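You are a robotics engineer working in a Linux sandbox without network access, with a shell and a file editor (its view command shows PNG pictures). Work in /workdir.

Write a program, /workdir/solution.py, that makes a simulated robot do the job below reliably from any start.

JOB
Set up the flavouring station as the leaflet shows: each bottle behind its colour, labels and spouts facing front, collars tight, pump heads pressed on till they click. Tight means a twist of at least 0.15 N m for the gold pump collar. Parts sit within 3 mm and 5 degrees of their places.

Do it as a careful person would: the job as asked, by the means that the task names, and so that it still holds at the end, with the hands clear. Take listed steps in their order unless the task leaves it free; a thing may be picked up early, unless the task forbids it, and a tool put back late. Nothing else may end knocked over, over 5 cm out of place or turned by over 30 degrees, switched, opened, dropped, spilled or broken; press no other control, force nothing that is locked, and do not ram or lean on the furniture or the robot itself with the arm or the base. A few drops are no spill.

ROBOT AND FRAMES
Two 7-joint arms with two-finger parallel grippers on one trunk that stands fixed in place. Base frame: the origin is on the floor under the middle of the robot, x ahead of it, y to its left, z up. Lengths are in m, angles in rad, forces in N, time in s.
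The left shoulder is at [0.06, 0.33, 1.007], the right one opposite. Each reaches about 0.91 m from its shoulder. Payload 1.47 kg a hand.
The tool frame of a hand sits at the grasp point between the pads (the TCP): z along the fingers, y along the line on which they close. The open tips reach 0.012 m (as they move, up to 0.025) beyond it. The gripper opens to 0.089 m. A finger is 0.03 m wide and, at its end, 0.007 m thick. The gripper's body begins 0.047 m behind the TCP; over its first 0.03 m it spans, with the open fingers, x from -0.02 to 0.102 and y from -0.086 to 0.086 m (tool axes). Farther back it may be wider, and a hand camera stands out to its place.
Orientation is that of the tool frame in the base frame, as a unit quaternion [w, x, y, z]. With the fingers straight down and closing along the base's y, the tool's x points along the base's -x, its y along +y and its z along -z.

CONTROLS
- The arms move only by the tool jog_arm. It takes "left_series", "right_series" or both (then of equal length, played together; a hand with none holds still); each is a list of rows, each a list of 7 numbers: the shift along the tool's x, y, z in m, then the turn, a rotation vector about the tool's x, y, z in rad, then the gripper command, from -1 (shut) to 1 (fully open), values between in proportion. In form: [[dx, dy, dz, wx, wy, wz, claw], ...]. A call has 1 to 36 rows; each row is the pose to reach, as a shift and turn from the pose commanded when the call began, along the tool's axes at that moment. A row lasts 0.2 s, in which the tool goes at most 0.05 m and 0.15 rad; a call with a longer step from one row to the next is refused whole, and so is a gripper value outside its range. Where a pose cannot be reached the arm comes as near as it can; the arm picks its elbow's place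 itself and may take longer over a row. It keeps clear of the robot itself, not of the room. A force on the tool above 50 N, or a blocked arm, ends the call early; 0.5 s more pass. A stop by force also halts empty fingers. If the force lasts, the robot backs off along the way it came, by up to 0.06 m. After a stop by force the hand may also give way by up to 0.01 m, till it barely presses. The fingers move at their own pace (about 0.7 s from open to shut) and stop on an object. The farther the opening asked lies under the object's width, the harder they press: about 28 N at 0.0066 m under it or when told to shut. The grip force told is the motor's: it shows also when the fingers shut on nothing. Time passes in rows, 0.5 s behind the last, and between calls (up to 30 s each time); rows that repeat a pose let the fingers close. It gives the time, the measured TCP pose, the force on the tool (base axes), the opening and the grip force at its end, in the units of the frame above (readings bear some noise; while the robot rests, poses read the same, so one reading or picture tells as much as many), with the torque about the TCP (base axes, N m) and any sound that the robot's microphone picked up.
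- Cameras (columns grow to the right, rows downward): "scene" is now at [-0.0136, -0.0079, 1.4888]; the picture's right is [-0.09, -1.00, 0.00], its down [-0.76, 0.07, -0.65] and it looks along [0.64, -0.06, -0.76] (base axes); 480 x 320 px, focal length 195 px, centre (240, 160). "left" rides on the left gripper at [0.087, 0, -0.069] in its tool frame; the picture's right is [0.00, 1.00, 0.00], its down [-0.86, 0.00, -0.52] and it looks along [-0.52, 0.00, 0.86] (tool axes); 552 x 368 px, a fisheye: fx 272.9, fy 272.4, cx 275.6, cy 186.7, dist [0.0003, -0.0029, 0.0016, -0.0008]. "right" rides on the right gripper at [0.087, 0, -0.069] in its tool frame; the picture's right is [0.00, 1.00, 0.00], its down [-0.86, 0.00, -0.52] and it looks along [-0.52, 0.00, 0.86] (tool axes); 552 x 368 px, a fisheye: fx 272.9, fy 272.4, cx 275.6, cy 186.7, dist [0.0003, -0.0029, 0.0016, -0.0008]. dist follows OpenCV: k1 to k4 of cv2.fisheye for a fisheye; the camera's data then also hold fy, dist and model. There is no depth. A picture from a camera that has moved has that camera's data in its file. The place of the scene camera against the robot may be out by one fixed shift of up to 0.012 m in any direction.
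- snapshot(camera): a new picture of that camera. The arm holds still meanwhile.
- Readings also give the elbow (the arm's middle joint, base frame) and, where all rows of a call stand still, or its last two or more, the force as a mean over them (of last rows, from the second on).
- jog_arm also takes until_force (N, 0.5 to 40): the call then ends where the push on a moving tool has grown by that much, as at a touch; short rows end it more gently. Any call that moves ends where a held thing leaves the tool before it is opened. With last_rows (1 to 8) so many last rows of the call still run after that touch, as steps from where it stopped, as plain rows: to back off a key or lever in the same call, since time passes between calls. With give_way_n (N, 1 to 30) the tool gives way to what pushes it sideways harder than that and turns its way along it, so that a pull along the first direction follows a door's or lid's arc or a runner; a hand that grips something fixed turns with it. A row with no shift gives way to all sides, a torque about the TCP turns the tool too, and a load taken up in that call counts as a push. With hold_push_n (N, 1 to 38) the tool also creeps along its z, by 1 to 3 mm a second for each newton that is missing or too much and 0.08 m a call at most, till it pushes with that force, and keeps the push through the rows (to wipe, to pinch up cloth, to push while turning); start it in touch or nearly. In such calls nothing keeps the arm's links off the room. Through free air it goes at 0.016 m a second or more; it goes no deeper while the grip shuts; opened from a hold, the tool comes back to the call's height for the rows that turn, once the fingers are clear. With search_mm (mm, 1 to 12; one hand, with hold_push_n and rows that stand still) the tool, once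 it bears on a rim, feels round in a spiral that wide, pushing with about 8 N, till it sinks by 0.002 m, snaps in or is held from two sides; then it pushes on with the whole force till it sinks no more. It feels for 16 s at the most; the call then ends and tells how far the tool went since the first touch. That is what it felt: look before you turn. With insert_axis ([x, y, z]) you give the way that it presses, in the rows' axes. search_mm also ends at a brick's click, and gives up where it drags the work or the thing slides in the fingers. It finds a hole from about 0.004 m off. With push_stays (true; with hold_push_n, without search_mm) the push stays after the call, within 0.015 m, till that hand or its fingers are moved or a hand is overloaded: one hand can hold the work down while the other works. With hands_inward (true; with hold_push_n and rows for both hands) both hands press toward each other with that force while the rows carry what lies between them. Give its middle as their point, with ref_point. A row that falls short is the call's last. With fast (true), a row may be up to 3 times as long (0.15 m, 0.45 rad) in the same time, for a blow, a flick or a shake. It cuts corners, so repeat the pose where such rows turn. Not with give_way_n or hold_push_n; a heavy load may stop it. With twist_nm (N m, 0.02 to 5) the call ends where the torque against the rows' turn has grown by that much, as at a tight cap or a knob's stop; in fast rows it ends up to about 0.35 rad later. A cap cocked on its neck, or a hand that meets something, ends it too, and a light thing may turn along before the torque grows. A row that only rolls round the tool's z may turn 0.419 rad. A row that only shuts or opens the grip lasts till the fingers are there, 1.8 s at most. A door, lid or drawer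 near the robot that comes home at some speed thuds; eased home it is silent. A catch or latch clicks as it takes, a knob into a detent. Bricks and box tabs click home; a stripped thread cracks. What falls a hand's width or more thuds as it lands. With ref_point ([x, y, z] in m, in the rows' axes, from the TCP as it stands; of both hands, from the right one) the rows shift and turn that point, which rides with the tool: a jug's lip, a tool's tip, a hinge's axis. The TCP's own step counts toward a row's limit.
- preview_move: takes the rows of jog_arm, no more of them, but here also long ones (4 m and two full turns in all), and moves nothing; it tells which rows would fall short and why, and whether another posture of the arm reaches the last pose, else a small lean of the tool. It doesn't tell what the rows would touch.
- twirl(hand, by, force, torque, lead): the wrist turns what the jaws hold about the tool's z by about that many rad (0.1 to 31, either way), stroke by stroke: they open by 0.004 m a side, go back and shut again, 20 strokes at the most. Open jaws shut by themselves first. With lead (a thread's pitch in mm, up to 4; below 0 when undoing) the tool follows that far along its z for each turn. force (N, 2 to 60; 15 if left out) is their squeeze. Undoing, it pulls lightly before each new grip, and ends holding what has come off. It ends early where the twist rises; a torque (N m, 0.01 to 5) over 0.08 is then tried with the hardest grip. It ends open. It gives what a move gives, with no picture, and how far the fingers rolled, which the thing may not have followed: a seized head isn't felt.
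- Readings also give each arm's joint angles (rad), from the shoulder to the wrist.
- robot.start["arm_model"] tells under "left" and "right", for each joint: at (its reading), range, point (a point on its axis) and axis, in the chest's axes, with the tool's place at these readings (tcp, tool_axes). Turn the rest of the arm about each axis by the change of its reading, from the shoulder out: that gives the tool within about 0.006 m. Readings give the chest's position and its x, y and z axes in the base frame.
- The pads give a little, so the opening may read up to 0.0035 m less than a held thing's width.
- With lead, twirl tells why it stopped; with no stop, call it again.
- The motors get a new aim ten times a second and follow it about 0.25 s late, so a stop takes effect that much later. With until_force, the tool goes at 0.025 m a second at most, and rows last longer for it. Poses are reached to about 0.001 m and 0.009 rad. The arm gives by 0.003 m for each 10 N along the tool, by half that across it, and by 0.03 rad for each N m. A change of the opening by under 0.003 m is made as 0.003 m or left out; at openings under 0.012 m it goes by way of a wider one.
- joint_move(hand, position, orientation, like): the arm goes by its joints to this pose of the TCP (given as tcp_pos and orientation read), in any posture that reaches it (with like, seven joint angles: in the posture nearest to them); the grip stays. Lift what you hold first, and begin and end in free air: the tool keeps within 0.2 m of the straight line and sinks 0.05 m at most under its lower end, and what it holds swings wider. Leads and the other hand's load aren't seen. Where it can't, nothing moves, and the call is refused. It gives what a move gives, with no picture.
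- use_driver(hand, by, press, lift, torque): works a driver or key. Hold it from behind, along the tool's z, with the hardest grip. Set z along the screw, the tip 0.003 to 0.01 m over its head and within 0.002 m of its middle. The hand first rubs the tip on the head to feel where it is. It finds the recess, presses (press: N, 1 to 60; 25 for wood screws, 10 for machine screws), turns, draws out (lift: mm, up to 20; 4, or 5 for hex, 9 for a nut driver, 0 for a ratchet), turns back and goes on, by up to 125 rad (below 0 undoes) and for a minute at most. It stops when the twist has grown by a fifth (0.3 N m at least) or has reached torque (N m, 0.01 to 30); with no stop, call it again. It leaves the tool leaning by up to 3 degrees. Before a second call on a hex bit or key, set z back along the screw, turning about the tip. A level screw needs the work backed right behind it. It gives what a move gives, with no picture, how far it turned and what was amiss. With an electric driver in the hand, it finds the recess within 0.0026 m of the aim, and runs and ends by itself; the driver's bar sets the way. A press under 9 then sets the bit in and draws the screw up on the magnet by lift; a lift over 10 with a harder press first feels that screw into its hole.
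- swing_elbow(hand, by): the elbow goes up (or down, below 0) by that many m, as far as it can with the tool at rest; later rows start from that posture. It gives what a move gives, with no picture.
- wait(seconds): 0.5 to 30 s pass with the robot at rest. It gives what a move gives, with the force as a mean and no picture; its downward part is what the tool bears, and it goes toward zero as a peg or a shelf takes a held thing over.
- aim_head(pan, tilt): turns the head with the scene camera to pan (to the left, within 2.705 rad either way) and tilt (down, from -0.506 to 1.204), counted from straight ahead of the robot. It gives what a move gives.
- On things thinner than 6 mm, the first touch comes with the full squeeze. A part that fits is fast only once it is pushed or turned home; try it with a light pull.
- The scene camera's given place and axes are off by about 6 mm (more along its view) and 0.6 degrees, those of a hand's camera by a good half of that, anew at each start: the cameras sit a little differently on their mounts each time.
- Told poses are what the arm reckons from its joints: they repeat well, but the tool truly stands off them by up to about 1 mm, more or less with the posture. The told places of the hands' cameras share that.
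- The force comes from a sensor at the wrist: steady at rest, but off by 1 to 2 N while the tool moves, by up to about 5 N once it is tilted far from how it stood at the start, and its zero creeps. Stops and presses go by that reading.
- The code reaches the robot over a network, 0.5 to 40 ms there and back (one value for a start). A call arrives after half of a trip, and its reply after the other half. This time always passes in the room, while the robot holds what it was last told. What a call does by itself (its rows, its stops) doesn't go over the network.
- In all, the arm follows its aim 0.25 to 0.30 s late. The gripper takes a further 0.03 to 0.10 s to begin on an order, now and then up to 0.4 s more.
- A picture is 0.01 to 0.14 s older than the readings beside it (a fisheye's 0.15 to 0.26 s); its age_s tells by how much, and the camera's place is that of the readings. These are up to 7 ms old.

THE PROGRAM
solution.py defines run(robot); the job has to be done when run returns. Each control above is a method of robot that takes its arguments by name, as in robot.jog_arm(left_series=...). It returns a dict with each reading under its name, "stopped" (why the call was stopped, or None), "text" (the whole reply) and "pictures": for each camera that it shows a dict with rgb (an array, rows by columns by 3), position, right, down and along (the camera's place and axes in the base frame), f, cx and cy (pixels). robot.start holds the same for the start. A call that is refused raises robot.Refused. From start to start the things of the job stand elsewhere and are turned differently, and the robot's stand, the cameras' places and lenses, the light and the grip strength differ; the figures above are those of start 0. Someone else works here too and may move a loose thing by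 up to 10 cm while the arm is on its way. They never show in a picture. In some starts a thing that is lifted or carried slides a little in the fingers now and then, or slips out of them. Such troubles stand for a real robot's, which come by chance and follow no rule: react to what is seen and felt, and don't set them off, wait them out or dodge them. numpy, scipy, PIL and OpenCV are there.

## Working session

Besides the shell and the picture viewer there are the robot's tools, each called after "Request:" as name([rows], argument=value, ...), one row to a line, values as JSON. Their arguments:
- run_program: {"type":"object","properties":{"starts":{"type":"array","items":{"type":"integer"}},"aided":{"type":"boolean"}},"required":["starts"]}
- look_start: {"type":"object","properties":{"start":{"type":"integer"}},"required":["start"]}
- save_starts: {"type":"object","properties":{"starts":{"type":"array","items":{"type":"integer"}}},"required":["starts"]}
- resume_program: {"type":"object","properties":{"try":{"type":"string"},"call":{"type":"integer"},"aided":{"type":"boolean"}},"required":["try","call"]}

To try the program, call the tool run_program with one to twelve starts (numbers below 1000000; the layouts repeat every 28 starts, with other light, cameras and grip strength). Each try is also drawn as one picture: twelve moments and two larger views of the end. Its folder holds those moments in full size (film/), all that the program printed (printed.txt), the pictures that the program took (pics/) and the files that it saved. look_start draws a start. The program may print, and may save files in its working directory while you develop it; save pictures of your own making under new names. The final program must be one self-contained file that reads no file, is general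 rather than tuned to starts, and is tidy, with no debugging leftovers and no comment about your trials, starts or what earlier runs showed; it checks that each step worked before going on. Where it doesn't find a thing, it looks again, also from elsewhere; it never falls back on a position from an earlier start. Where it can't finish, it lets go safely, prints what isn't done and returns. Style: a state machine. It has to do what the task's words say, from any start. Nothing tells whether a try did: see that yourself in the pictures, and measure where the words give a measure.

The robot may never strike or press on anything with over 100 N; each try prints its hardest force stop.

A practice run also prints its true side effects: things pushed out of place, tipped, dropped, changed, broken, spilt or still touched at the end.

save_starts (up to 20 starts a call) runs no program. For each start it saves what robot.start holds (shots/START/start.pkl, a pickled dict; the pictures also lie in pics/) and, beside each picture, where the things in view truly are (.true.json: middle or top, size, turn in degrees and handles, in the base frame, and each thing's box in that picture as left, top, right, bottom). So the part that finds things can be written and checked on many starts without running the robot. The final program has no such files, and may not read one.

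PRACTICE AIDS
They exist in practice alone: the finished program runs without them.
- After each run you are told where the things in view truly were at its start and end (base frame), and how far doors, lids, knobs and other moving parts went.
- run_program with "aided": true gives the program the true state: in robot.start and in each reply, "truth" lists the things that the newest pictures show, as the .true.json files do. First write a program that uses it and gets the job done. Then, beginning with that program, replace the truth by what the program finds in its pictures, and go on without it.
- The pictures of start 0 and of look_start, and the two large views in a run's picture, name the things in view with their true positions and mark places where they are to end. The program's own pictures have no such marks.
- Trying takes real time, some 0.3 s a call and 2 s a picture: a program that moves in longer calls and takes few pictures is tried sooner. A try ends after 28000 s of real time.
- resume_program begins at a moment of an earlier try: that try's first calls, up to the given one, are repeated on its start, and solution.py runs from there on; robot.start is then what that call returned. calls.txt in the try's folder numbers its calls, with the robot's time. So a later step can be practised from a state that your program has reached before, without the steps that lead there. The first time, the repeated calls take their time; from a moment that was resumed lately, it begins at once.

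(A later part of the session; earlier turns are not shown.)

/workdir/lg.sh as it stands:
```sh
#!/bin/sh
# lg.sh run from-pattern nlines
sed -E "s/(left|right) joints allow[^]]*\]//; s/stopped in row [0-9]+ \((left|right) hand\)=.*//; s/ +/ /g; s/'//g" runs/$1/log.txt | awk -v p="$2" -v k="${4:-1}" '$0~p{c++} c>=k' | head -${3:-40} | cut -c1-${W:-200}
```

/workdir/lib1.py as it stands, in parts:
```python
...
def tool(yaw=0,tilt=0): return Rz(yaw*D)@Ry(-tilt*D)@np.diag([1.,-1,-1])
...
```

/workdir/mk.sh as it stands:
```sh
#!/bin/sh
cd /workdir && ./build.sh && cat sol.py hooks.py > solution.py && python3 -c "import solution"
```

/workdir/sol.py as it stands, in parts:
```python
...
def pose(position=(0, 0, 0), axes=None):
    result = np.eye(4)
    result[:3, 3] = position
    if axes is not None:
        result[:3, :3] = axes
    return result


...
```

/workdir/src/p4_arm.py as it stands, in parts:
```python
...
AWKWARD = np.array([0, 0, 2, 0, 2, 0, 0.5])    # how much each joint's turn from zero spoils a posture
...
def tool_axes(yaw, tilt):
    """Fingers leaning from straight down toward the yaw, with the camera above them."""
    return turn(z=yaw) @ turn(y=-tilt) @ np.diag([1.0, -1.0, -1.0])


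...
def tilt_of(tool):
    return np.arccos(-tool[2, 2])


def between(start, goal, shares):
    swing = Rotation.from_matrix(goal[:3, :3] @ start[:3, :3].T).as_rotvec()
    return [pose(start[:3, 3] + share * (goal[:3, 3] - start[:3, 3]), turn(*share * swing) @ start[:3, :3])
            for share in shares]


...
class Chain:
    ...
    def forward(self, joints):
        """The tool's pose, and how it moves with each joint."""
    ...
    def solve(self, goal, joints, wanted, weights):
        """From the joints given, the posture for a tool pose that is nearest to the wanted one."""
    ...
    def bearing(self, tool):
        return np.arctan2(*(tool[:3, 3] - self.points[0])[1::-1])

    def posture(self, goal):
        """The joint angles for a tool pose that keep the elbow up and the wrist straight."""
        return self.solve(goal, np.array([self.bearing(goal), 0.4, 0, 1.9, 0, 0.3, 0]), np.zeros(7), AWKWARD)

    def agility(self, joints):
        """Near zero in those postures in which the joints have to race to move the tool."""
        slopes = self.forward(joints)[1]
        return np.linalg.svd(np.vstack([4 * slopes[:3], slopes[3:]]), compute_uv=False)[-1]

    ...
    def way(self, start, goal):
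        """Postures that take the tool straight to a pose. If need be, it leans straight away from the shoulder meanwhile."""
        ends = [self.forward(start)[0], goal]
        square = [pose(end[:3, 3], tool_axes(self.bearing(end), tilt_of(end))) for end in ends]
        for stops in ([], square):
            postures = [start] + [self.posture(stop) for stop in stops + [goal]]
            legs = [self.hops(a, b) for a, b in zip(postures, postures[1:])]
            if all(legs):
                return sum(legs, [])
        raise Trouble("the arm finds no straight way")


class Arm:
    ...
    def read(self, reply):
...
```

```bash
cd /workdir && python3 - <<'E'
s=open('src/p4_arm.py').read()
i=s.index('    def posture('); j=s.index('    def agility(')
s=s[:i]+'''    def squared(self, tool):
        """The pose turned about the upright till the tool leans straight away from the shoulder."""
        return pose(tool[:3, 3], tool_axes(self.bearing(tool), tilt_of(tool)))

    def posture(self, goal):
        """The joint angles for a tool pose that keep the elbow up and the wrist straight."""
        joints = np.array([self.bearing(goal), 0.4, 0, 1.9, 0, 0.3, 0])
        for stop in between(self.squared(goal), goal, (0, 0.25, 0.6, 1)):
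            joints = self.solve(stop, joints, np.zeros(7), AWKWARD)
        return joints

'''+s[j:]
i=s.index('        ends = [self.forward(start)'); j=s.index('            postures = [start] +')
s=s[:i]+'''        for stops in ([], [self.squared(self.forward(start)[0]), self.squared(goal)]):
'''+s[j:]
open('src/p4_arm.py','w').write(s)
E
./mk.sh; (python3 mock.py 0 26 24 21 > v/a.txt 2>&1 & python3 mock.py 3 15 19 16 > v/b.txt 2>&1; wait); cat v/a.txt v/b.txt
```

```text
0 [ 0.64 -0.1 ] done 18 calls 718 hops 273 elbow out 0.14 r20 r15 l20 l20 l25 r20 r20 r20 r20 r20 l15 l20/100 l20 r20/100 l25 r20/100 r20 r20/100 l15 l20 r20 r20
26 [0.64 0.1 ] done 18 calls 690 hops 252 elbow out 0.13 r20 r15 l20 l20 l20 l20 l20 r30 r20 r20 l20 l20/100 l20 l20/100 l15 l20/100 l15 l20/100 l20 l15 l15 l15
24 [0.74 0.01] done 18 calls 878 hops 291 elbow out 0.15 r20 r20 l25 l30 l35 l40 r45 r35 r30 r25 l25 l30/90 l30 l30/40 l35 r35/45 l45 r30/90 l25 l30 l35 l45
21 [ 0.74 -0.04] done 18 calls 871 hops 298 elbow out 0.15 r20 r20 l25 l30 l40 r35 r40 r30 r25 r20 l25 l35/95 l35 r35/40 l40 r30/50 r20 r30/95 l30 l35 l45 r25
3 [0.74 0.06] done 18 calls 829 hops 275 elbow out 0.21 r25 r20 l20 l25 l30 l35 l45 r40 r35 r30 l20 l30/95 l25 l30/50 l30 l40/50 l35 r35/90 l25 l25 l30 l40
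15 [ 0.69 -0.04] done 18 calls 754 hops 289 elbow out 0.14 r20 r15 l20 l25 l30 r25 r30 r20 r20 r20 l20 l20/100 l25 r20/70 l40 r20/100 r20 r20/100 l20 l25 l40 r20
19 [ 0.74 -0.04] done 18 calls 876 hops 306 elbow out 0.15 r20 r20 l25 l35 l40 r35 r40 r30 r25 r20 l30 l35/90 l35 r40/45 l40 r30/50 r20 r25/90 l30 l35 l45 r25
16 [ 0.74 -0.04] done 18 calls 886 hops 309 elbow out 0.15 r20 r20 l25 l30 l40 r35 r40 r30 r25 r20 l25 l35/90 l35 r35/40 l40 r30/50 r20 r30/95 l30 l35 l45 r25
```

Request:
run_program(starts=[0,3,7,12,43,53,47,29], aided=true)

```text
start 0: the program ran to its end; ended at 1803 s after 1138 calls; force stops 0; side effects: none; picture: runs/015_start0/film.png
truly, at the start (base frame, m): oak syrup stand middle [0.64, -0.095, 0.773], turned -90.0 degrees; square caramel bottle middle [0.617, 0.324, 0.816], turned -90.0 degrees; square mint bottle middle [0.617, 0.248, 0.816], turned -90.0 degrees; square cherry bottle middle [0.617, 0.172, 0.816], turned -90.0 degrees; square blueberry bottle middle [0.617, 0.096, 0.816], turned -90.0 degrees; dip tube pump middle [0.625, -0.295, 0.829], turned -90.0 degrees; dip tube pump middle [0.625, -0.365, 0.829], turned -90.0 degrees; dip tube pump middle [0.625, -0.435, 0.829], turned -90.0 degrees; dip tube pump middle [0.625, -0.505, 0.829], turned -90.0 degrees; black drip pan middle [0.555, -0.4, 0.762], turned -90.0 degrees; steel drip grate middle [0.477, -0.4, 0.773], turned -90.0 degrees; gold pump collar middle [0.545, 0.324, 0.764], turned -90.0 degrees; gold pump collar middle [0.545, 0.248, 0.764], turned -90.0 degrees; gold pump collar middle [0.545, 0.172, 0.764], turned -90.0 degrees; gold pump collar middle [0.545, 0.096, 0.764], turned -90.0 degrees; black pump head middle [0.478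, 0.324, 0.765], turned -90.0 degrees
truly, at the end (base frame, m): oak syrup stand middle [0.64, -0.095, 0.773], turned -90.0 degrees; square caramel bottle middle [0.678, 0.003, 0.824], turned -90.0 degrees; square mint bottle middle [0.678, -0.063, 0.824], turned -90.0 degrees; square cherry bottle middle [0.678, -0.128, 0.824], turned -90.0 degrees; square blueberry bottle middle [0.678, -0.195, 0.824], turned -90.0 degrees; dip tube pump middle [0.678, 0.004, 0.849], turned -67.0 degrees; dip tube pump middle [0.679, -0.063, 0.849], turned -61.0 degrees; dip tube pump middle [0.678, -0.128, 0.849], turned -63.0 degrees; dip tube pump middle [0.678, -0.195, 0.849], turned -67.0 degrees; black drip pan middle [0.609, -0.094, 0.77], turned -90.0 degrees; steel drip grate middle [0.61, -0.093, 0.778], turned -90.0 degrees; gold pump collar middle [0.678, 0.003, 0.882], turned -127.0 degrees; gold pump collar middle [0.678, -0.063, 0.882], turned -126.0 degrees; gold pump collar middle [0.678, -0.128, 0.882], turned -121.0 degrees; gold pump collar middle [0.678, -0.195, 0.882], turned -130.0 degrees; black pump head middle [0.656, 0.003, 0.925], turned -88.0 degrees
350 insert: the green bottle catches 31 mm above its place
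471 insert: the green bottle catches 34 mm above its place
done 18 of 18 clock 1803.2

start 3: the program ran to its end; ended at 482 s after 369 calls; force stops 0; side effects: none; picture: runs/015_start3/film.png
truly, at the start (base frame, m): oak syrup stand middle [0.74, 0.055, 0.773], turned -90.0 degrees; square caramel bottle middle [0.717, 0.474, 0.816], turned -90.0 degrees; square mint bottle middle [0.717, 0.398, 0.816], turned -90.0 degrees; square cherry bottle middle [0.717, 0.322, 0.816], turned -90.0 degrees; square blueberry bottle middle [0.717, 0.246, 0.816], turned -90.0 degrees; dip tube pump middle [0.723, -0.191, 0.829], turned -91.0 degrees; dip tube pump middle [0.721, -0.261, 0.829], turned -91.0 degrees; dip tube pump middle [0.719, -0.331, 0.829], turned -91.0 degrees; dip tube pump middle [0.718, -0.401, 0.829], turned -91.0 degrees; black drip pan middle [0.65, -0.295, 0.762], turned -91.0 degrees; steel drip grate middle [0.572, -0.293, 0.773], turned -91.0 degrees; gold pump collar middle [0.645, 0.474, 0.764], turned -90.0 degrees; gold pump collar middle [0.645, 0.398, 0.764], turned -90.0 degrees; gold pump collar middle [0.645, 0.322, 0.764], turned -90.0 degrees; gold pump collar middle [0.645, 0.246, 0.764], turned -90.0 degrees; black pump head middle [0.578, 0.474, 0.765], turned -90.0 degrees
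truly, at the end (base frame, m): oak syrup stand middle [0.74, 0.055, 0.773], turned -90.0 degrees; square caramel bottle middle [0.779, 0.154, 0.824], turned -90.0 degrees; square mint bottle middle [0.778, 0.088, 0.824], turned -89.0 degrees; square cherry bottle middle [0.778, 0.022, 0.824], turned -90.0 degrees; square blueberry bottle middle [0.717, 0.246, 0.816], turned -90.0 degrees; dip tube pump middle [0.723, -0.191, 0.829], turned -91.0 degrees; dip tube pump middle [0.721, -0.261, 0.829], turned -91.0 degrees; dip tube pump middle [0.719, -0.332, 0.829], turned -95.0 degrees; dip tube pump middle [0.718, -0.401, 0.829], turned -91.0 degrees; black drip pan middle [0.708, 0.056, 0.77], turned -90.0 degrees; steel drip grate middle [0.709, 0.056, 0.778], turned -90.0 degrees; gold pump collar middle [0.645, 0.474, 0.764], turned -90.0 degrees; gold pump collar middle [0.645, 0.398, 0.764], turned -90.0 degrees; gold pump collar middle [0.645, 0.322, 0.764], turned -90.0 degrees; gold pump collar middle [0.645, 0.246, 0.764], turned -90.0 degrees; black pump head middle [0.578, 0.474, 0.765], turned -90.0 degrees
276 insert: the orange bottle catches 33 mm above its place
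407 close_in: the blue bottle has been moved
415 close_in: the blue bottle has been moved
423 close_in: the blue bottle has been moved
430 close_in: the blue bottle has been moved
438 close_in: the blue bottle has been moved
456 close_in: the blue bottle has been moved
475 close_in: the blue bottle has been moved
475 not done: blue bottle
475 not done: pump on the orange bottle
475 not done: pump on the green bottle
475 not done: pump on the red bottle
475 not done: pump on the blue bottle
475 not done: collar on the orange bottle
475 not done: collar on the green bottle
475 not done: collar on the red bottle
475 not done: collar on the blue bottle
475 not done: head on the orange bottle
475 not done: head on the green bottle
475 not done: head on the red bottle
475 not done: head on the blue bottle
done 5 of 18 clock 482.3

start 7: the program ran to its end; ended at 267 s after 197 calls; force stops 1, the hardest at 61 N; side effects: none; picture: runs/015_start7/film.png
truly, at the start (base frame, m): oak syrup stand middle [0.74, 0.005, 0.773], turned -90.0 degrees; square caramel bottle middle [0.714, 0.423, 0.816], turned -92.0 degrees; square mint bottle middle [0.712, 0.347, 0.816], turned -92.0 degrees; square cherry bottle middle [0.709, 0.272, 0.816], turned -92.0 degrees; square blueberry bottle middle [0.706, 0.196, 0.816], turned -92.0 degrees; dip tube pump middle [0.725, -0.195, 0.829], turned -90.0 degrees; dip tube pump middle [0.725, -0.265, 0.829], turned -90.0 degrees; dip tube pump middle [0.725, -0.335, 0.829], turned -90.0 degrees; dip tube pump middle [0.725, -0.405, 0.829], turned -90.0 degrees; black drip pan middle [0.655, -0.3, 0.762], turned -90.0 degrees; steel drip grate middle [0.538, -0.224, 0.768], turned 85.0 degrees; gold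 pump collar middle [0.642, 0.426, 0.764], turned -92.0 degrees; gold pump collar middle [0.64, 0.35, 0.764], turned -92.0 degrees; gold pump collar middle [0.637, 0.274, 0.764], turned -92.0 degrees; gold pump collar middle [0.634, 0.198, 0.764], turned -92.0 degrees; black pump head middle [0.575, 0.428, 0.765], turned -92.0 degrees
truly, at the end (base frame, m): oak syrup stand middle [0.742, 0.009, 0.773], turned -90.0 degrees; square caramel bottle middle [0.714, 0.423, 0.816], turned -92.0 degrees; square mint bottle middle [0.712, 0.347, 0.816], turned -92.0 degrees; square cherry bottle middle [0.709, 0.272, 0.816], turned -92.0 degrees; square blueberry bottle middle [0.706, 0.196, 0.816], turned -92.0 degrees; dip tube pump middle [0.747, -0.178, 0.829], turned -83.0 degrees; dip tube pump middle [0.761, -0.246, 0.829], turned -81.0 degrees; dip tube pump middle [0.773, -0.315, 0.829], turned -58.0 degrees; dip tube pump middle [0.784, -0.384, 0.829], turned -80.0 degrees; black drip pan middle [0.701, -0.297, 0.762], turned -86.0 degrees; steel drip grate middle [0.545, -0.224, 0.768], turned 84.0 degrees; gold pump collar middle [0.642, 0.426, 0.764], turned -92.0 degrees; gold pump collar middle [0.64, 0.35, 0.764], turned -92.0 degrees; gold pump collar middle [0.637, 0.274, 0.764], turned -92.0 degrees; gold pump collar middle [0.634, 0.198, 0.764], turned -92.0 degrees; black pump head middle [0.575, 0.428, 0.765], turned -92.0 degrees
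90 close_in: the drip pan has been moved
97 locate: the drip pan is not where it was
105 close_in: the right hand was stopped: stopped (right hand): the force on the tool passed its limit at 61 N (the readings are from after the stop); the commanded pose is now the measured one
136 tuck: the drip pan catches 4 mm above its place
171 tuck: the right hand does not reach its goal
211 tuck: the right hand does not reach its goal
246 tuck: the right hand does not reach its goal
246 not done: drip pan
246 not done: grate
246 not done: orange bottle
246 not done: green bottle
246 not done: red bottle
246 not done: blue bottle
246 not done: pump on the orange bottle
246 not done: pump on the green bottle
246 not done: pump on the red bottle
246 not done: pump on the blue bottle
246 not done: collar on the orange bottle
246 not done: collar on the green bottle
246 not done: collar on the red bottle
246 not done: collar on the blue bottle
246 not done: head on the orange bottle
246 not done: head on the green bottle
246 not done: head on the red bottle
246 not done: head on the blue bottle
done 0 of 18 clock 267.1

start 12: the program ran to its end; ended at 719 s after 511 calls; force stops 0; side effects: none; picture: runs/015_start12/film.png
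truly, at the start (base frame, m): oak syrup stand middle [0.74, 0.105, 0.773], turned -90.0 degrees; square caramel bottle middle [0.711, 0.528, 0.816], turned -89.0 degrees; square mint bottle middle [0.712, 0.452, 0.816], turned -89.0 degrees; square cherry bottle middle [0.713, 0.376, 0.816], turned -89.0 degrees; square blueberry bottle middle [0.714, 0.3, 0.816], turned -89.0 degrees; dip tube pump middle [0.718, -0.144, 0.829], turned -90.0 degrees; dip tube pump middle [0.718, -0.214, 0.829], turned -90.0 degrees; dip tube pump middle [0.718, -0.284, 0.829], turned -90.0 degrees; dip tube pump middle [0.718, -0.354, 0.829], turned -90.0 degrees; black drip pan middle [0.648, -0.249, 0.762], turned -90.0 degrees; steel drip grate middle [0.537, -0.221, 0.774], turned 80.0 degrees; gold pump collar middle [0.639, 0.527, 0.764], turned -89.0 degrees; gold pump collar middle [0.64, 0.451, 0.764], turned -89.0 degrees; gold pump collar middle [0.641, 0.375, 0.764], turned -89.0 degrees; gold pump collar middle [0.642, 0.299, 0.764], turned -89.0 degrees; black pump head middle [0.571, 0.526, 0.765], turned -89.0 degrees
truly, at the end (base frame, m): oak syrup stand middle [0.74, 0.105, 0.773], turned -90.0 degrees; square caramel bottle middle [0.779, 0.204, 0.824], turned -91.0 degrees; square mint bottle middle [0.778, 0.138, 0.824], turned -90.0 degrees; square cherry bottle middle [0.783, 0.38, 0.78], turned -80.0 degrees; square blueberry bottle middle [0.714, 0.3, 0.816], turned -89.0 degrees; dip tube pump middle [0.718, -0.144, 0.829], turned -90.0 degrees; dip tube pump middle [0.719, -0.214, 0.829], turned -90.0 degrees; dip tube pump middle [0.721, -0.283, 0.829], turned -89.0 degrees; dip tube pump middle [0.719, -0.354, 0.829], turned -90.0 degrees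; black drip pan middle [0.709, 0.106, 0.77], turned -90.0 degrees; steel drip grate middle [0.709, 0.106, 0.778], turned 90.0 degrees; gold pump collar middle [0.639, 0.527, 0.764], turned -89.0 degrees; gold pump collar middle [0.64, 0.451, 0.764], turned -89.0 degrees; gold pump collar middle [0.641, 0.375, 0.764], turned -89.0 degrees; gold pump collar middle [0.642, 0.299, 0.764], turned -89.0 degrees; black pump head middle [0.571, 0.526, 0.765], turned -89.0 degrees
293 insert: the orange bottle catches 35 mm above its place
476 insert: the red bottle catches 34 mm above its place
509 grasp: the left hand was stopped: stopped in row 5 (left hand): the held thing left the tool; the commanded pose is now the measured one
518 locate: the red bottle is not where it was
563 choose: no red bottle is to be seen
611 choose: no red bottle is to be seen
658 choose: no red bottle is to be seen
712 choose: no red bottle is to be seen
712 not done: red bottle
712 not done: blue bottle
712 not done: pump on the orange bottle
712 not done: pump on the green bottle
712 not done: pump on the red bottle
712 not done: pump on the blue bottle
712 not done: collar on the orange bottle
712 not done: collar on the green bottle
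712 not done: collar on the red bottle
712 not done: collar on the blue bottle
712 not done: head on the orange bottle
712 not done: head on the green bottle
712 not done: head on the red bottle
712 not done: head on the blue bottle
done 4 of 18 clock 718.9

start 43: the program ran to its end; ended at 1630 s after 1030 calls; force stops 0; side effects: none; picture: runs/015_start43/film.png
truly, at the start (base frame, m): oak syrup stand middle [0.69, -0.045, 0.773], turned -90.0 degrees; square caramel bottle middle [0.646, 0.382, 0.816], turned -88.0 degrees; square mint bottle middle [0.648, 0.306, 0.816], turned -88.0 degrees; square cherry bottle middle [0.651, 0.23, 0.816], turned -88.0 degrees; square blueberry bottle middle [0.653, 0.154, 0.816], turned -88.0 degrees; dip tube pump middle [0.665, -0.251, 0.829], turned -91.0 degrees; dip tube pump middle [0.663, -0.321, 0.829], turned -91.0 degrees; dip tube pump middle [0.662, -0.391, 0.829], turned -91.0 degrees; dip tube pump middle [0.661, -0.461, 0.829], turned -91.0 degrees; black drip pan middle [0.593, -0.355, 0.762], turned -91.0 degrees; steel drip grate middle [0.515, -0.353, 0.773], turned -91.0 degrees; gold pump collar middle [0.574, 0.379, 0.764], turned -88.0 degrees; gold pump collar middle [0.576, 0.303, 0.764], turned -88.0 degrees; gold pump collar middle [0.579, 0.228, 0.764], turned -88.0 degrees; gold pump collar middle [0.581, 0.152, 0.764], turned -88.0 degrees; black pump head middle [0.507, 0.378, 0.765], turned -88.0 degrees
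truly, at the end (base frame, m): oak syrup stand middle [0.69, -0.045, 0.773], turned -90.0 degrees; square caramel bottle middle [0.728, 0.054, 0.824], turned -90.0 degrees; square mint bottle middle [0.728, -0.012, 0.824], turned -90.0 degrees; square cherry bottle middle [0.728, -0.078, 0.824], turned -90.0 degrees; square blueberry bottle middle [0.728, -0.144, 0.824], turned -90.0 degrees; dip tube pump middle [0.728, 0.053, 0.849], turned -65.0 degrees; dip tube pump middle [0.728, -0.012, 0.849], turned -68.0 degrees; dip tube pump middle [0.728, -0.078, 0.849], turned -69.0 degrees; dip tube pump middle [0.728, -0.144, 0.849], turned -69.0 degrees; black drip pan middle [0.659, -0.044, 0.77], turned -90.0 degrees; steel drip grate middle [0.66, -0.043, 0.778], turned -90.0 degrees; gold pump collar middle [0.728, 0.054, 0.882], turned -120.0 degrees; gold pump collar middle [0.728, -0.012, 0.882], turned -102.0 degrees; gold pump collar middle [0.728, -0.078, 0.882], turned -106.0 degrees; gold pump collar middle [0.728, -0.144, 0.882], turned -126.0 degrees; black pump head middle [0.706, 0.053, 0.925], turned -90.0 degrees
done 18 of 18 clock 1629.6

start 53: the program ran to its end; ended at 199 s after 138 calls; force stops 0; side effects: none; picture: runs/015_start53/film.png
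truly, at the start (base frame, m): oak syrup stand middle [0.64, 0.005, 0.773], turned -90.0 degrees; square caramel bottle middle [0.598, 0.449, 0.816], turned -88.0 degrees; square mint bottle middle [0.601, 0.373, 0.816], turned -88.0 degrees; square cherry bottle middle [0.604, 0.297, 0.816], turned -88.0 degrees; square blueberry bottle middle [0.607, 0.221, 0.816], turned -88.0 degrees; dip tube pump middle [0.625, -0.195, 0.829], turned -90.0 degrees; dip tube pump middle [0.625, -0.265, 0.829], turned -90.0 degrees; dip tube pump middle [0.625, -0.335, 0.829], turned -90.0 degrees; dip tube pump middle [0.625, -0.405, 0.829], turned -90.0 degrees; black drip pan middle [0.555, -0.3, 0.762], turned -90.0 degrees; steel drip grate middle [0.437, -0.363, 0.769], turned -82.0 degrees; gold pump collar middle [0.526, 0.446, 0.764], turned -88.0 degrees; gold pump collar middle [0.529, 0.37, 0.764], turned -88.0 degrees; gold pump collar middle [0.532, 0.294, 0.764], turned -88.0 degrees; gold pump collar middle [0.535, 0.218, 0.764], turned -88.0 degrees; black pump head middle [0.459, 0.443, 0.765], turned -88.0 degrees
truly, at the end (base frame, m): oak syrup stand middle [0.64, 0.005, 0.773], turned -90.0 degrees; square caramel bottle middle [0.598, 0.449, 0.816], turned -88.0 degrees; square mint bottle middle [0.601, 0.373, 0.816], turned -88.0 degrees; square cherry bottle middle [0.604, 0.297, 0.816], turned -88.0 degrees; square blueberry bottle middle [0.607, 0.221, 0.816], turned -88.0 degrees; dip tube pump middle [0.625, -0.195, 0.829], turned -90.0 degrees; dip tube pump middle [0.625, -0.265, 0.829], turned -90.0 degrees; dip tube pump middle [0.627, -0.335, 0.829], turned -90.0 degrees; dip tube pump middle [0.625, -0.405, 0.829], turned -90.0 degrees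; black drip pan middle [0.609, 0.003, 0.773], turned -90.0 degrees; steel drip grate middle [0.437, -0.363, 0.769], turned -82.0 degrees; gold pump collar middle [0.526, 0.446, 0.764], turned -88.0 degrees; gold pump collar middle [0.529, 0.37, 0.764], turned -88.0 degrees; gold pump collar middle [0.532, 0.294, 0.764], turned -88.0 degrees; gold pump collar middle [0.535, 0.218, 0.764], turned -88.0 degrees; black pump head middle [0.459, 0.443, 0.765], turned -88.0 degrees
135 locate: it found no way there; nothing moved
142 locate: it found no way there; nothing moved
148 locate: it found no way there; nothing moved
154 locate: it found no way there; nothing moved
161 locate: it found no way there; nothing moved
181 close_in: the arm finds no straight way
184 locate: the arm finds no straight way
184 not done: grate
184 not done: orange bottle
184 not done: green bottle
184 not done: red bottle
184 not done: blue bottle
184 not done: pump on the orange bottle
184 not done: pump on the green bottle
184 not done: pump on the red bottle
184 not done: pump on the blue bottle
184 not done: collar on the orange bottle
184 not done: collar on the green bottle
184 not done: collar on the red bottle
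184 not done: collar on the blue bottle
184 not done: head on the orange bottle
184 not done: head on the green bottle
184 not done: head on the red bottle
184 not done: head on the blue bottle
done 1 of 18 clock 199.0

start 47: the program ran to its end; ended at 406 s after 297 calls; force stops 0; side effects: none; picture: runs/015_start47/film.png
truly, at the start (base frame, m): oak syrup stand middle [0.74, -0.044, 0.773], turned -92.0 degrees; square caramel bottle middle [0.693, 0.406, 0.816], turned -90.0 degrees; square mint bottle middle [0.694, 0.33, 0.816], turned -90.0 degrees; square cherry bottle middle [0.694, 0.254, 0.816], turned -90.0 degrees; square blueberry bottle middle [0.694, 0.178, 0.816], turned -90.0 degrees; dip tube pump middle [0.706, -0.266, 0.829], turned -90.0 degrees; dip tube pump middle [0.706, -0.336, 0.829], turned -90.0 degrees; dip tube pump middle [0.706, -0.406, 0.829], turned -90.0 degrees; dip tube pump middle [0.706, -0.476, 0.829], turned -90.0 degrees; black drip pan middle [0.636, -0.371, 0.762], turned -90.0 degrees; steel drip grate middle [0.567, -0.346, 0.77], turned -90.0 degrees; gold pump collar middle [0.621, 0.406, 0.764], turned -90.0 degrees; gold pump collar middle [0.622, 0.33, 0.764], turned -90.0 degrees; gold pump collar middle [0.622, 0.254, 0.764], turned -90.0 degrees; gold pump collar middle [0.622, 0.178, 0.764], turned -90.0 degrees; black pump head middle [0.554, 0.406, 0.765], turned -90.0 degrees
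truly, at the end (base frame, m): oak syrup stand middle [0.74, -0.044, 0.773], turned -92.0 degrees; square caramel bottle middle [0.781, 0.054, 0.824], turned -91.0 degrees; square mint bottle middle [0.779, -0.012, 0.824], turned -90.0 degrees; square cherry bottle middle [0.694, 0.254, 0.816], turned -90.0 degrees; square blueberry bottle middle [0.694, 0.178, 0.816], turned -90.0 degrees; dip tube pump middle [0.706, -0.266, 0.829], turned -90.0 degrees; dip tube pump middle [0.706, -0.336, 0.829], turned -90.0 degrees; dip tube pump middle [0.708, -0.407, 0.829], turned -90.0 degrees; dip tube pump middle [0.706, -0.476, 0.829], turned -90.0 degrees; black drip pan middle [0.709, -0.042, 0.77], turned -92.0 degrees; steel drip grate middle [0.71, -0.042, 0.778], turned -92.0 degrees; gold pump collar middle [0.621, 0.406, 0.764], turned -90.0 degrees; gold pump collar middle [0.622, 0.33, 0.764], turned -90.0 degrees; gold pump collar middle [0.622, 0.254, 0.764], turned -90.0 degrees; gold pump collar middle [0.622, 0.178, 0.764], turned -90.0 degrees; black pump head middle [0.554, 0.406, 0.765], turned -90.0 degrees
308 close_in: the red bottle has been moved
318 close_in: the red bottle has been moved
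328 close_in: the red bottle has been moved
338 close_in: the red bottle has been moved
357 close_in: the red bottle has been moved
379 close_in: the red bottle has been moved
394 close_in: the red bottle has been moved
394 not done: red bottle
394 not done: blue bottle
394 not done: pump on the orange bottle
394 not done: pump on the green bottle
394 not done: pump on the red bottle
394 not done: pump on the blue bottle
394 not done: collar on the orange bottle
394 not done: collar on the green bottle
394 not done: collar on the red bottle
394 not done: collar on the blue bottle
394 not done: head on the orange bottle
394 not done: head on the green bottle
394 not done: head on the red bottle
394 not done: head on the blue bottle
done 4 of 18 clock 406.4

start 29: the program ran to its end; ended at 1670 s after 1035 calls; force stops 0; side effects: none; picture: runs/015_start29/film.png
truly, at the start (base frame, m): oak syrup stand middle [0.64, 0.055, 0.773], turned -90.0 degrees; square caramel bottle middle [0.593, 0.499, 0.816], turned -89.0 degrees; square mint bottle middle [0.594, 0.423, 0.816], turned -89.0 degrees; square cherry bottle middle [0.595, 0.347, 0.816], turned -89.0 degrees; square blueberry bottle middle [0.597, 0.271, 0.816], turned -89.0 degrees; dip tube pump middle [0.606, -0.154, 0.829], turned -88.0 degrees; dip tube pump middle [0.609, -0.224, 0.829], turned -88.0 degrees; dip tube pump middle [0.612, -0.294, 0.829], turned -88.0 degrees; dip tube pump middle [0.615, -0.364, 0.829], turned -88.0 degrees; black drip pan middle [0.54, -0.262, 0.762], turned -88.0 degrees; steel drip grate middle [0.462, -0.265, 0.773], turned -88.0 degrees; gold pump collar middle [0.521, 0.497, 0.764], turned -89.0 degrees; gold pump collar middle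 [0.522, 0.422, 0.764], turned -89.0 degrees; gold pump collar middle [0.523, 0.346, 0.764], turned -89.0 degrees; gold pump collar middle [0.525, 0.27, 0.764], turned -89.0 degrees; black pump head middle [0.454, 0.496, 0.765], turned -89.0 degrees
truly, at the end (base frame, m): oak syrup stand middle [0.64, 0.051, 0.773], turned -89.0 degrees; square caramel bottle middle [0.677, 0.15, 0.824], turned -89.0 degrees; square mint bottle middle [0.678, 0.084, 0.824], turned -89.0 degrees; square cherry bottle middle [0.679, 0.018, 0.824], turned -89.0 degrees; square blueberry bottle middle [0.679, -0.048, 0.824], turned -89.0 degrees; dip tube pump middle [0.677, 0.15, 0.849], turned -58.0 degrees; dip tube pump middle [0.678, 0.084, 0.849], turned -61.0 degrees; dip tube pump middle [0.678, 0.018, 0.849], turned -67.0 degrees; dip tube pump middle [0.679, -0.048, 0.849], turned -55.0 degrees; black drip pan middle [0.609, 0.051, 0.77], turned -89.0 degrees; steel drip grate middle [0.61, 0.052, 0.778], turned -89.0 degrees; gold pump collar middle [0.677, 0.15, 0.882], turned -131.0 degrees; gold pump collar middle [0.678, 0.084, 0.882], turned -127.0 degrees; gold pump collar middle [0.679, 0.018, 0.882], turned -120.0 degrees; gold pump collar middle [0.679, -0.048, 0.882], turned -124.0 degrees; black pump head middle [0.656, 0.15, 0.925], turned -90.0 degrees
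170 verify: the grate does not sit in its place
189 locate: the grate is not where it was
233 verify: the grate does not sit in its place
done 18 of 18 clock 1669.6
```

```bash
cd /workdir; for s in 0 3 12 43 47 29; do echo "== $s"; grep -E "^(LOCATE|BRING|INSERT)|^  (part|lifted|hold|height|stand|seen|placed)|^!!" runs/015_start$s/log.txt | awk '/LOCATE.*bottle/{p=1} /LOCATE.*pump/{p=0} p' | grep -v -E "^(BRING|INSERT|LOCATE)|placed" | sed -E "s/ +/ /g" | tr '\n' '|' | sed 's/| part/\n part/g' | cut -c1-330 | head -7; echo; done
```

```text
== 0
 part orange bottle [-0.9 0.7 0.1] dyaw -0.1 tilt 0.0/0 left tilt 20 yaw -15| seen [ 1.1 -0.7 0. ] [-0.9 0.7 0.1] dyaw -0.1 tilt 0.0/0| lifted [-0.6 0.6 0.5] dyaw -0.2 tilt 0.3/0| stand [0.3 0.2 0.3] dyaw 0.1 tilt 0.0/0| hold [-0.6 0.5 0.4] dyaw -0.1 tilt 0.2/0| height 0.4| stand [1.5 0.5 0.3] dyaw 0.1 tilt 0.0/0
 part green bottle [-0.6 0.7 0.4] dyaw -0.5 tilt 0.0/0 left tilt 20 yaw -20| seen [ 1. -0.3 0.1] [-0.6 0.7 0.4] dyaw -0.5 tilt 0.0/0| lifted [-0.4 0.8 0.5] dyaw -0.6 tilt 0.2/0| stand [ 0.5 -0.1 0.3] dyaw 0.2 tilt 0.0/0| hold [-0.8 0.6 -0. ] dyaw -1.8 tilt 0.1/0|!! insert: the green bottle catches 31 mm above its place
 part green bottle [-0.7 0.2 0.5] dyaw -0.5 tilt 0.1/0 left tilt 20 yaw -20| seen [1. 0.2 0.1] [-0.7 0.2 0.5] dyaw -0.5 tilt 0.1/0| lifted [-0.5 0.4 0.8] dyaw -0.3 tilt 0.1/0| stand [0.8 0.5 0.3] dyaw 0.3 tilt 0.0/0| hold [-0.6 1. 0.9] dyaw -0.8 tilt 0.0/0|!! insert: the green bottle catches 34 mm above its place
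 part green bottle [-0.5 0.7 0.7] dyaw 0.7 tilt 0.1/0 left tilt 20 yaw -20| seen [0.8 0.7 0.1] [-0.5 0.7 0.7] dyaw 0.7 tilt 0.1/0| lifted [-0.4 0.3 1.1] dyaw -0.6 tilt 0.2/0| stand [0.3 0.7 0.3] dyaw 0.3 tilt 0.0/0| hold [-1.1 0.9 0.8] dyaw -1.7 tilt 0.0/0| height 2.8| stand [1.3 1.4 0.3] dyaw 0.2 tilt 0.0/0
 part red bottle [-0.4 0.9 0.5] dyaw -0.2 tilt 0.0/0 left tilt 25 yaw -30| seen [ 0.9 -0.2 0.1] [-0.4 0.9 0.5] dyaw -0.2 tilt 0.0/0| lifted [-0.3 1.2 0.2] dyaw -0.4 tilt 0.2/0| stand [-0.4 1.2 0.3] dyaw 0.3 tilt 0.0/0| hold [-0.4 0.7 0.3] dyaw 0.1 tilt 0.2/0| height 0.2| stand [-0.3 0. 0.3] dyaw 0.0 tilt 0.0/0
 part blue bottle [-1.1 -0.5 0.1] dyaw -0.6 tilt 0.1/0 right tilt 20 yaw 25| seen [0.8 0. 0.3] [-1.1 -0.5 0.1] dyaw -0.6 tilt 0.1/0| lifted [-1.1 -0.6 -0.1] dyaw -0.5 tilt 0.1/0| stand [ 0.2 -0.8 0.3] dyaw 0.1 tilt 0.0/0| hold [-1.6 -0.5 0.2] dyaw -1.1 tilt 0.1/0| height 0.1| stand [ 0.2 -1.3 0.3] dyaw 0.1 tilt 0.0/0|

== 3
 part orange bottle [-0.6 0.5 -0.4] dyaw -0.2 tilt 0.1/0 left tilt 20 yaw 0| seen [ 0.8 -0.4 0.2] [-0.6 0.5 -0.4] dyaw -0.2 tilt 0.1/0| lifted [-0.3 0.2 -0.5] dyaw -0.1 tilt 0.2/0| stand [ 0.2 0.3 -0.3] dyaw -0.0 tilt 0.0/0| hold [-0.4 0.3 1. ] dyaw -3.2 tilt 0.1/1|!! insert: the orange bottle catches 33 mm above its place
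 part orange bottle [-0.9 -0. -0.5] dyaw -0.4 tilt 0.1/0 left tilt 20 yaw 0| seen [1.2 0.3 0.2] [-0.9 -0. -0.5] dyaw -0.4 tilt 0.1/0| lifted [-0.7 0. -0.5] dyaw -0.7 tilt 0.1/0| stand [ 0.5 0. -0.3] dyaw 0.1 tilt 0.0/0| hold [-0.5 0.6 0. ] dyaw -0.1 tilt 0.1/0| height 0.1| stand [-0.5 -0.3 -0.3] dyaw 0.0 tilt 0.0/0
 part green bottle [-0.8 0.5 -0.4] dyaw -0.3 tilt 0.1/0 left tilt 25 yaw -5| seen [ 1.5 -1.2 0.2] [-0.8 0.5 -0.4] dyaw -0.3 tilt 0.1/0| lifted [-1.4 -0.2 -0.6] dyaw -0.4 tilt 0.0/0| stand [-0.1 0.5 -0.3] dyaw 0.0 tilt 0.0/0| hold [-0.8 0.4 -0.1] dyaw -0.8 tilt 0.2/0| height -0.1| stand [ 0.5 1.1 -0.3] dyaw 0.0 tilt 0.0/0
 part red bottle [-0.7 0.4 -0.4] dyaw 0.1 tilt 0.0/0 left tilt 30 yaw -15| seen [ 0.4 -0.3 0.1] [-0.7 0.4 -0.4] dyaw 0.1 tilt 0.0/0| lifted [-1. 0.4 -0.9] dyaw -0.1 tilt 0.2/0| stand [-0.8 0.8 -0.3] dyaw 0.0 tilt 0.0/0| hold [-1. 0.6 -0.7] dyaw -0.1 tilt 0.2/0| height 0.1| stand [ 0.8 0.7 -0.3] dyaw 0.0 tilt 0.0/0
 part blue bottle [-0.9 0.6 -0.1] dyaw 0.4 tilt 0.0/0 left tilt 35 yaw -20|!! close_in: the blue bottle has been moved
 part blue bottle [-0.4 0.4 -0. ] dyaw 0.0 tilt 0.1/0 left tilt 35 yaw -20|!! close_in: the blue bottle has been moved
 part blue bottle [-0.4 0.5 0.1] dyaw 0.1 tilt 0.1/0 left tilt 35 yaw -20|!! close_in: the blue bottle has been moved

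== 12
 part orange bottle [-1.6 -0.4 -0.5] dyaw -0.5 tilt 0.0/0 left tilt 20 yaw 5| seen [ 1.2 -1.4 0.2] [-1.6 -0.4 -0.5] dyaw -0.5 tilt 0.0/0| lifted [-1.1 -0.2 -0.3] dyaw -0.4 tilt 0.2/0| stand [ 0.1 -0.1 -0.2] dyaw -0.0 tilt 0.0/0| hold [-0.6 0.6 -0.5] dyaw 4.0 tilt 0.2/0|!! insert: the orange bottle catches 35 mm above its place
 part orange bottle [-1. -0.9 -0.5] dyaw -0.1 tilt 0.0/0 left tilt 20 yaw 5| seen [1.2 0.3 0.2] [-1. -0.9 -0.5] dyaw -0.1 tilt 0.0/0| lifted [-1.4 -0.4 -0.6] dyaw -0.2 tilt 0.1/0| stand [ 1. -0.6 -0.2] dyaw 0.0 tilt 0.0/0| hold [-1.6 -0.4 -0.9] dyaw -0.0 tilt 0.1/1| height 0.1| stand [-0.5 -0.8 -0.2] dyaw -0.0 tilt 0.0/0
 part green bottle [-1.2 -1.1 -0.3] dyaw -0.2 tilt 0.1/0 left tilt 20 yaw 0| seen [1.2 0.6 0.2] [-1.2 -1.1 -0.3] dyaw -0.2 tilt 0.1/0| lifted [-1. -0.5 -0.5] dyaw -0.2 tilt 0.3/0| stand [-1. 0. -0.2] dyaw 0.1 tilt 0.0/0| hold [-0.6 -0.4 -0.2] dyaw 0.2 tilt 0.1/0| height -0.0| stand [-0. -0.8 -0.2] dyaw -0.1 tilt 0.0/0
 part red bottle [-1.7 -0.6 -0.5] dyaw -0.1 tilt 0.0/0 left tilt 25 yaw -10| seen [0.9 0.5 0.1] [-1.7 -0.6 -0.5] dyaw -0.1 tilt 0.0/0| lifted [-1.3 0.5 -0. ] dyaw 0.0 tilt 0.3/0| stand [-0.5 -0.4 -0.2] dyaw 0.0 tilt 0.0/0| hold [-0.9 1.4 0.4] dyaw -8.0 tilt 0.2/1|!! insert: the red bottle catches 34 mm above its place
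 part red bottle [-1.3 -0.8 -0.4] dyaw 0.4 tilt 0.1/0 left tilt 25 yaw -10| seen [ 0.6 -0.1 0.1] [-1.3 -0.8 -0.4] dyaw 0.4 tilt 0.1/0|!! grasp: the left hand was stopped: stopped in row 5 (left hand): the held thing left the tool; the commanded pose is now the measured one|!! locate: the red bottle is not where it was|!! choose:

== 43
 part orange bottle [-0.5 -0.7 -0.4] dyaw -0.6 tilt 0.0/0 left tilt 20 yaw -10| seen [1.1 0.4 0.2] [-0.5 -0.7 -0.4] dyaw -0.6 tilt 0.0/0| lifted [-0.9 0.1 -0.6] dyaw -0.4 tilt 0.3/0| stand [1.6 0.1 0.2] dyaw -0.0 tilt 0.0/0| hold [-0.3 0.5 -0.2] dyaw -0.3 tilt 0.1/0| height -0.0| stand [0.2 0.4 0.2] dyaw -0.1 tilt 0.0/0
 part green bottle [-0.2 -0.4 0.1] dyaw -0.7 tilt 0.1/0 left tilt 25 yaw -15| seen [ 1.4 -0.3 0.2] [-0.2 -0.4 0.1] dyaw -0.7 tilt 0.1/0| lifted [-0.7 0.7 0.6] dyaw -0.5 tilt 0.1/0| stand [0.3 0.2 0.2] dyaw -0.1 tilt 0.0/0| hold [-0.2 1.2 0.6] dyaw 0.0 tilt 0.1/0| height 0.2| stand [0.1 1.9 0.2] dyaw 0.0 tilt 0.0/0
 part red bottle [-0.9 0. 0.1] dyaw -0.1 tilt 0.1/0 left tilt 30 yaw -20| seen [0.2 0.6 0. ] [-0.9 0. 0.1] dyaw -0.1 tilt 0.1/0| lifted [0.4 0.6 0.4] dyaw -0.2 tilt 0.2/0| stand [0.2 0.5 0.2] dyaw 0.2 tilt 0.0/0| hold [0.2 1.5 1.1] dyaw -0.0 tilt 0.1/1| height 0.9| stand [0.7 0.3 0.2] dyaw -0.1 tilt 0.0/0
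 part blue bottle [ 0.1 -1.5 0.1] dyaw -0.5 tilt 0.0/0 right tilt 25 yaw 30| seen [0.3 1.3 0.1] [ 0.1 -1.5 0.1] dyaw -0.5 tilt 0.0/0| lifted [ 0.5 -1.6 0.7] dyaw -0.7 tilt 0.1/0| stand [ 0.2 -0.9 0.2] dyaw -0.0 tilt 0.0/0| hold [-0.1 -1.9 -0.4] dyaw -0.3 tilt 0.1/0| height 0.2| stand [-0.2 1.1 0.2] dyaw 0.0 tilt 0.0/0|

== 47
 part orange bottle [-0.1 -0.1 -0.3] dyaw -0.0 tilt 0.0/0 left tilt 30 yaw -5| seen [0.1 0.9 0. ] [-0.1 -0.1 -0.3] dyaw -0.0 tilt 0.0/0| lifted [-0.2 -0.2 -0.7] dyaw -0.1 tilt 0.1/0| stand [ 0.2 -0.3 0.3] dyaw 0.4 tilt 0.0/0| hold [-0.6 0.4 -0.1] dyaw -0.5 tilt 0.2/0| height -0.3| stand [-1.4 -1.6 0.3] dyaw 0.3 tilt 0.0/0
 part green bottle [-1.2 0.2 0.3] dyaw 0.5 tilt 0.2/0 left tilt 30 yaw -20| seen [0.9 1. 0. ] [-1.2 0.2 0.3] dyaw 0.5 tilt 0.2/0| lifted [-0.6 0.2 -0.2] dyaw 0.7 tilt 0.0/0| stand [-0.3 0.3 0.3] dyaw 0.6 tilt 0.0/0| hold [-0.8 0.2 0.1] dyaw -0.8 tilt 0.0/0| height 0.1| stand [ 0.4 -0.4 0.3] dyaw 0.4 tilt 0.0/0
 part red bottle [-0.7 0.4 0.4] dyaw 0.3 tilt 0.0/0 left tilt 40 yaw -20|!! close_in: the red bottle has been moved
 part red bottle [-0.7 0.2 0.5] dyaw 0.3 tilt 0.1/0 left tilt 40 yaw -20|!! close_in: the red bottle has been moved
 part red bottle [-0.8 0.4 0.7] dyaw 0.3 tilt 0.1/0 left tilt 40 yaw -20|!! close_in: the red bottle has been moved
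 part red bottle [-0.9 0.2 0.7] dyaw 0.5 tilt 0.2/0 left tilt 40 yaw -20|!! close_in: the red bottle has been moved
 part red bottle [-0.5 -0.7 0.6] dyaw 0.7 tilt 0.2/0 right tilt 50 yaw 40|!! close_in: the red bottle has been moved

== 29
 part orange bottle [-0.7 -0.8 -0.6] dyaw -0.2 tilt 0.0/0 left tilt 20 yaw 0| seen [1. 0.6 0.2] [-0.7 -0.8 -0.6] dyaw -0.2 tilt 0.0/0| lifted [-1.2 0.3 0. ] dyaw -0.3 tilt 0.1/0| stand [ 0.1 0.7 -0.2] dyaw -0.3 tilt 0.0/0| hold [-1.2 0.3 -0.6] dyaw -0.5 tilt 0.1/0| height 0.0| stand [-1.8 1.3 -0.2] dyaw -0.4 tilt 0.0/0
 part green bottle [-0.6 -0.6 -0.4] dyaw -0.4 tilt 0.0/0 left tilt 20 yaw -5| seen [ 1.2 -1.5 0.2] [-0.6 -0.6 -0.4] dyaw -0.4 tilt 0.0/0| lifted [-1.6 0.2 0.2] dyaw -0.2 tilt 0.1/0| stand [-0.3 -0.1 -0.2] dyaw -0.4 tilt 0.0/0| hold [-1.7 -0.4 -0.1] dyaw -0.4 tilt 0.2/0| height 0.1| stand [-0.2 0.9 -0.2] dyaw -0.4 tilt 0.0/0
 part red bottle [-0.8 -0.3 -0.3] dyaw -0.3 tilt 0.1/0 left tilt 20 yaw -15| seen [1.3 0.4 0.1] [-0.8 -0.3 -0.3] dyaw -0.3 tilt 0.1/0| lifted [-1.3 -0.2 -0.2] dyaw -0.4 tilt 0.1/0| stand [-0.1 0.3 -0.2] dyaw -0.4 tilt 0.0/0| hold [-1.5 0.2 -0.1] dyaw -0.3 tilt 0.1/0| height -0.2| stand [-0.1 1.5 -0.2] dyaw -0.4 tilt 0.0/0
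 part blue bottle [-1.4 -0.5 -0.2] dyaw -0.4 tilt 0.0/0 left tilt 20 yaw -20| seen [ 1.6 -1.1 0.2] [-1.4 -0.5 -0.2] dyaw -0.4 tilt 0.0/0| lifted [-1.1 -0.2 0.2] dyaw -0.2 tilt 0.0/0| stand [ 0.7 -1. -0.2] dyaw -0.4 tilt 0.0/0| hold [-1.1 0.2 0.1] dyaw -0.4 tilt 0.2/0| height 8.8| stand [-0.6 1.3 -0.2] dyaw -0.4 tilt 0.0/0|
```

```bash
cd /workdir && W=170 ./lg.sh 015_start12 '^GRASP.*bottle' 36
```

```text
GRASP (orange bottle, orange)
 #140 198.0 jog_ l n=3 [707. 527.5 913.6] F [-0.2 -0.1 0.1] T 0.01 -0.03 0.02 op 47.2 J [-0.4 0.5 0. 1.6 0.1 0.7 -0.3] 
 #141 199.8 jog_ l n=6 {until_force: 6} [706.9 527.5 889.9] F [-0.1 -0.1 0. ] T 0.02 -0.02 0.02 op 47.2 J [-0.4 0.6 0. 1.6 0.1 0.6 -0.3] 
 #142 201.2 jog_ l n=2 [706.9 527.5 890. ] F [ 0. -0.1 -0.1] T 0.05 -0.04 0.02 op 28.1 J [-0.4 0.6 0. 1.6 0.1 0.6 -0.3] 
 #143 202.7 jog_ l n=5 [707.3 527.6 915.2] F [ 0. 0.1 -1.8] T -0.01 -0.01 0.00 op 28.1 J [-0.4 0.5 0. 1.6 0.1 0.7 -0.3] 
 #144 pic 23
 lifted [-1.1 -0.2 -0.3] dyaw -0.4 tilt 0.2/0
BRING (orange bottle, orange)
 #145 203.9 join l n=0 [ 707. 527.1 1000.8] F [-0.6 -0.3 -1.6] T 0.03 -0.09 0.03 op 28.1 J [-0.3 0.4 0. 1.5 0.1 0.9 -0.3] 
 #146 204.9 join l n=0 [ 647.2 527.9 1001. ] F [-0.2 -0.2 -1.7] T 0.05 -0.02 0.03 op 28.1 J [-0.4 0.2 0. 1.7 0.1 0.8 -0.3] 
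 #147 206.1 join l n=0 [ 647. 366. 1001.7] F [ 0.2 0.5 -1.8] T -0.04 0.03 -0.02 op 28.1 J [-0.1 0.1 -0. 1.9 -0. 0.8 0. ] 
 #148 207.4 join l n=0 [ 646.8 202.9 1001. ] F [ 0. -0.1 -1.4] T 0.01 0.00 0.02 op 27.7 J [ 0.3 0.2 -0. 1.8 -0.1 0.8 0.4] 
 #149 208.6 join l n=0 [ 717.8 203. 1001.6] F [ 0.1 -0.1 -1.5] T 0.02 -0.03 0.02 op 27.7 J [ 0.2 0.4 -0. 1.5 -0.1 0.9 0.4] 
 #150 210.3 join l n=0 [717.3 203.5 946.7] F [-0.1 -0.1 -1.6] T 0.03 -0.01 0.01 op 27.7 J [ 0.3 0.5 -0.1 1.6 -0.1 0.8 0.4] 
 #151 pic 24
 share 0.82
 stand [ 0.1 -0.1 -0.2] dyaw -0.0 tilt 0.0/0
 hold [-0.6 0.6 -0.5] dyaw 4.0 tilt 0.2/0
 target [0. 0. 0.] 
INSERT (orange bottle, orange)
 #152 213.7 jog_ l n=10 [775.2 203.8 935.6] F [-0.2 0. -1.7] T 0.01 -0.03 0.01 op 27.7 J [ 0.2 0.7 -0.1 1.3 -0.1 0.8 0.3] 
 #153 215.2 jog_ l n=10 {until_force: 3.5} [775.6 203.8 930.4] F [ 0.4 -0.2 0. ] T 0.02 -0.07 0.06 op 27.7 J [ 0.2 0.7 -0.1 1.3 -0.1 0.8 0.3] stopped in row 
 #154 217.2 jog_ l n=7 [775.5 204.9 933.8] F [-0.1 -0.1 -1.7] T 0.02 -0.02 0.02 op 27.7 J [ 0.2 0.7 -0.1 1.3 -0.1 0.9 0.3] 
 #155 218.1 jog_ l n=2 [774.7 204.7 933.3] F [-0.2 -0.1 -1.7] T 0.02 -0.03 0.01 op 27.7 J [ 0.2 0.7 -0.1 1.3 -0.1 0.9 0.3] 
 #156 219.1 jog_ l n=2 [775. 204.6 933.5] F [-0.3 0. -1.5] T 0.01 -0.03 0.01 op 27.7 J [ 0.2 0.7 -0.1 1.3 -0.1 0.8 0.3] 
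 #157 220.4 jog_ l n=10 {until_force: 3.5} [775.8 204. 930.7] F [ 0.1 -0.4 -1.1] T -0.05 -0.06 0.03 op 27.7 J [ 0.2 0.7 -0.1 1.3 -0.1 0.8 0.3] stopped in row 
 #158 222.3 jog_ l n=7 [775. 203.4 933.5] F [-0.2 -0.1 -1.6] T 0.02 -0.02 0.01 op 27.7 J [ 0.2 0.7 -0.1 1.3 -0.1 0.8 0.3] 
 #159 223.3 jog_ l n=2 [775. 203.3 933.6] F [-0.3 -0.1 -1.5] T 0.02 -0.03 0.01 op 27.7 J [ 0.2 0.7 -0.1 1.3 -0.1 0.8 0.3] 
 #160 224.3 jog_ l n=2 [775. 202.3 934.2] F [-0.3 0.1 -1.7] T -0.01 -0.05 0.00 op 27.7 J [ 0.2 0.7 -0.1 1.3 -0.1 0.8 0.3] 
 #161 225.7 jog_ l n=10 {until_force: 3.5} [775. 203.4 930.4] F [ 0. 0.2 -0.1] T 0.00 -0.08 0.03 op 27.7 J [ 0.2 0.7 -0.1 1.3 -0.1 0.8 0.3] stopped in row 
 #162 227.6 jog_ l n=7 [776.1 203. 933.5] F [-0.3 0. -1.6] T 0.01 -0.05 0.00 op 27.7 J [ 0.2 0.7 -0.1 1.2 -0.1 0.9 0.3] 
 #163 228.6 jog_ l n=2 [776.2 203. 933. ] F [-0.1 0. -1.4] T 0.01 -0.01 0.01 op 27.7 J [ 0.2 0.7 -0.1 1.3 -0.1 0.9 0.3] 
 #164 229.6 jog_ l n=2 [776.2 204.2 933.4] F [ 0. -0.1 -1.6] T 0.02 -0.01 0.02 op 27.7 J [ 0.2 0.7 -0.1 1.3 -0.1 0.9 0.3] 
 #165 230.9 jog_ l n=10 {until_force: 3.5} [777.1 203.5 930.5] F [ 0.1 -0.1 -0.1] T -0.03 -0.07 0.05 op 27.7 J [ 0.2 0.7 -0.1 1.3 -0.1 0.8 0.3] stopped in row 
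 #166 232.9 jog_ l n=7 [773.5 204. 933.1] F [-0.1 0.1 -1.5] T -0.01 0.00 0.00 op 27.7 J [ 0.2 0.7 -0.1 1.3 -0.1 0.8 0.3] 
 #167 233.9 jog_ l n=2 [773.5 204. 933.1] F [-0.1 0. -1.8] T 0.01 -0.02 0.01 op 27.7 J [ 0.2 0.7 -0.1 1.3 -0.1 0.8 0.3] 
```

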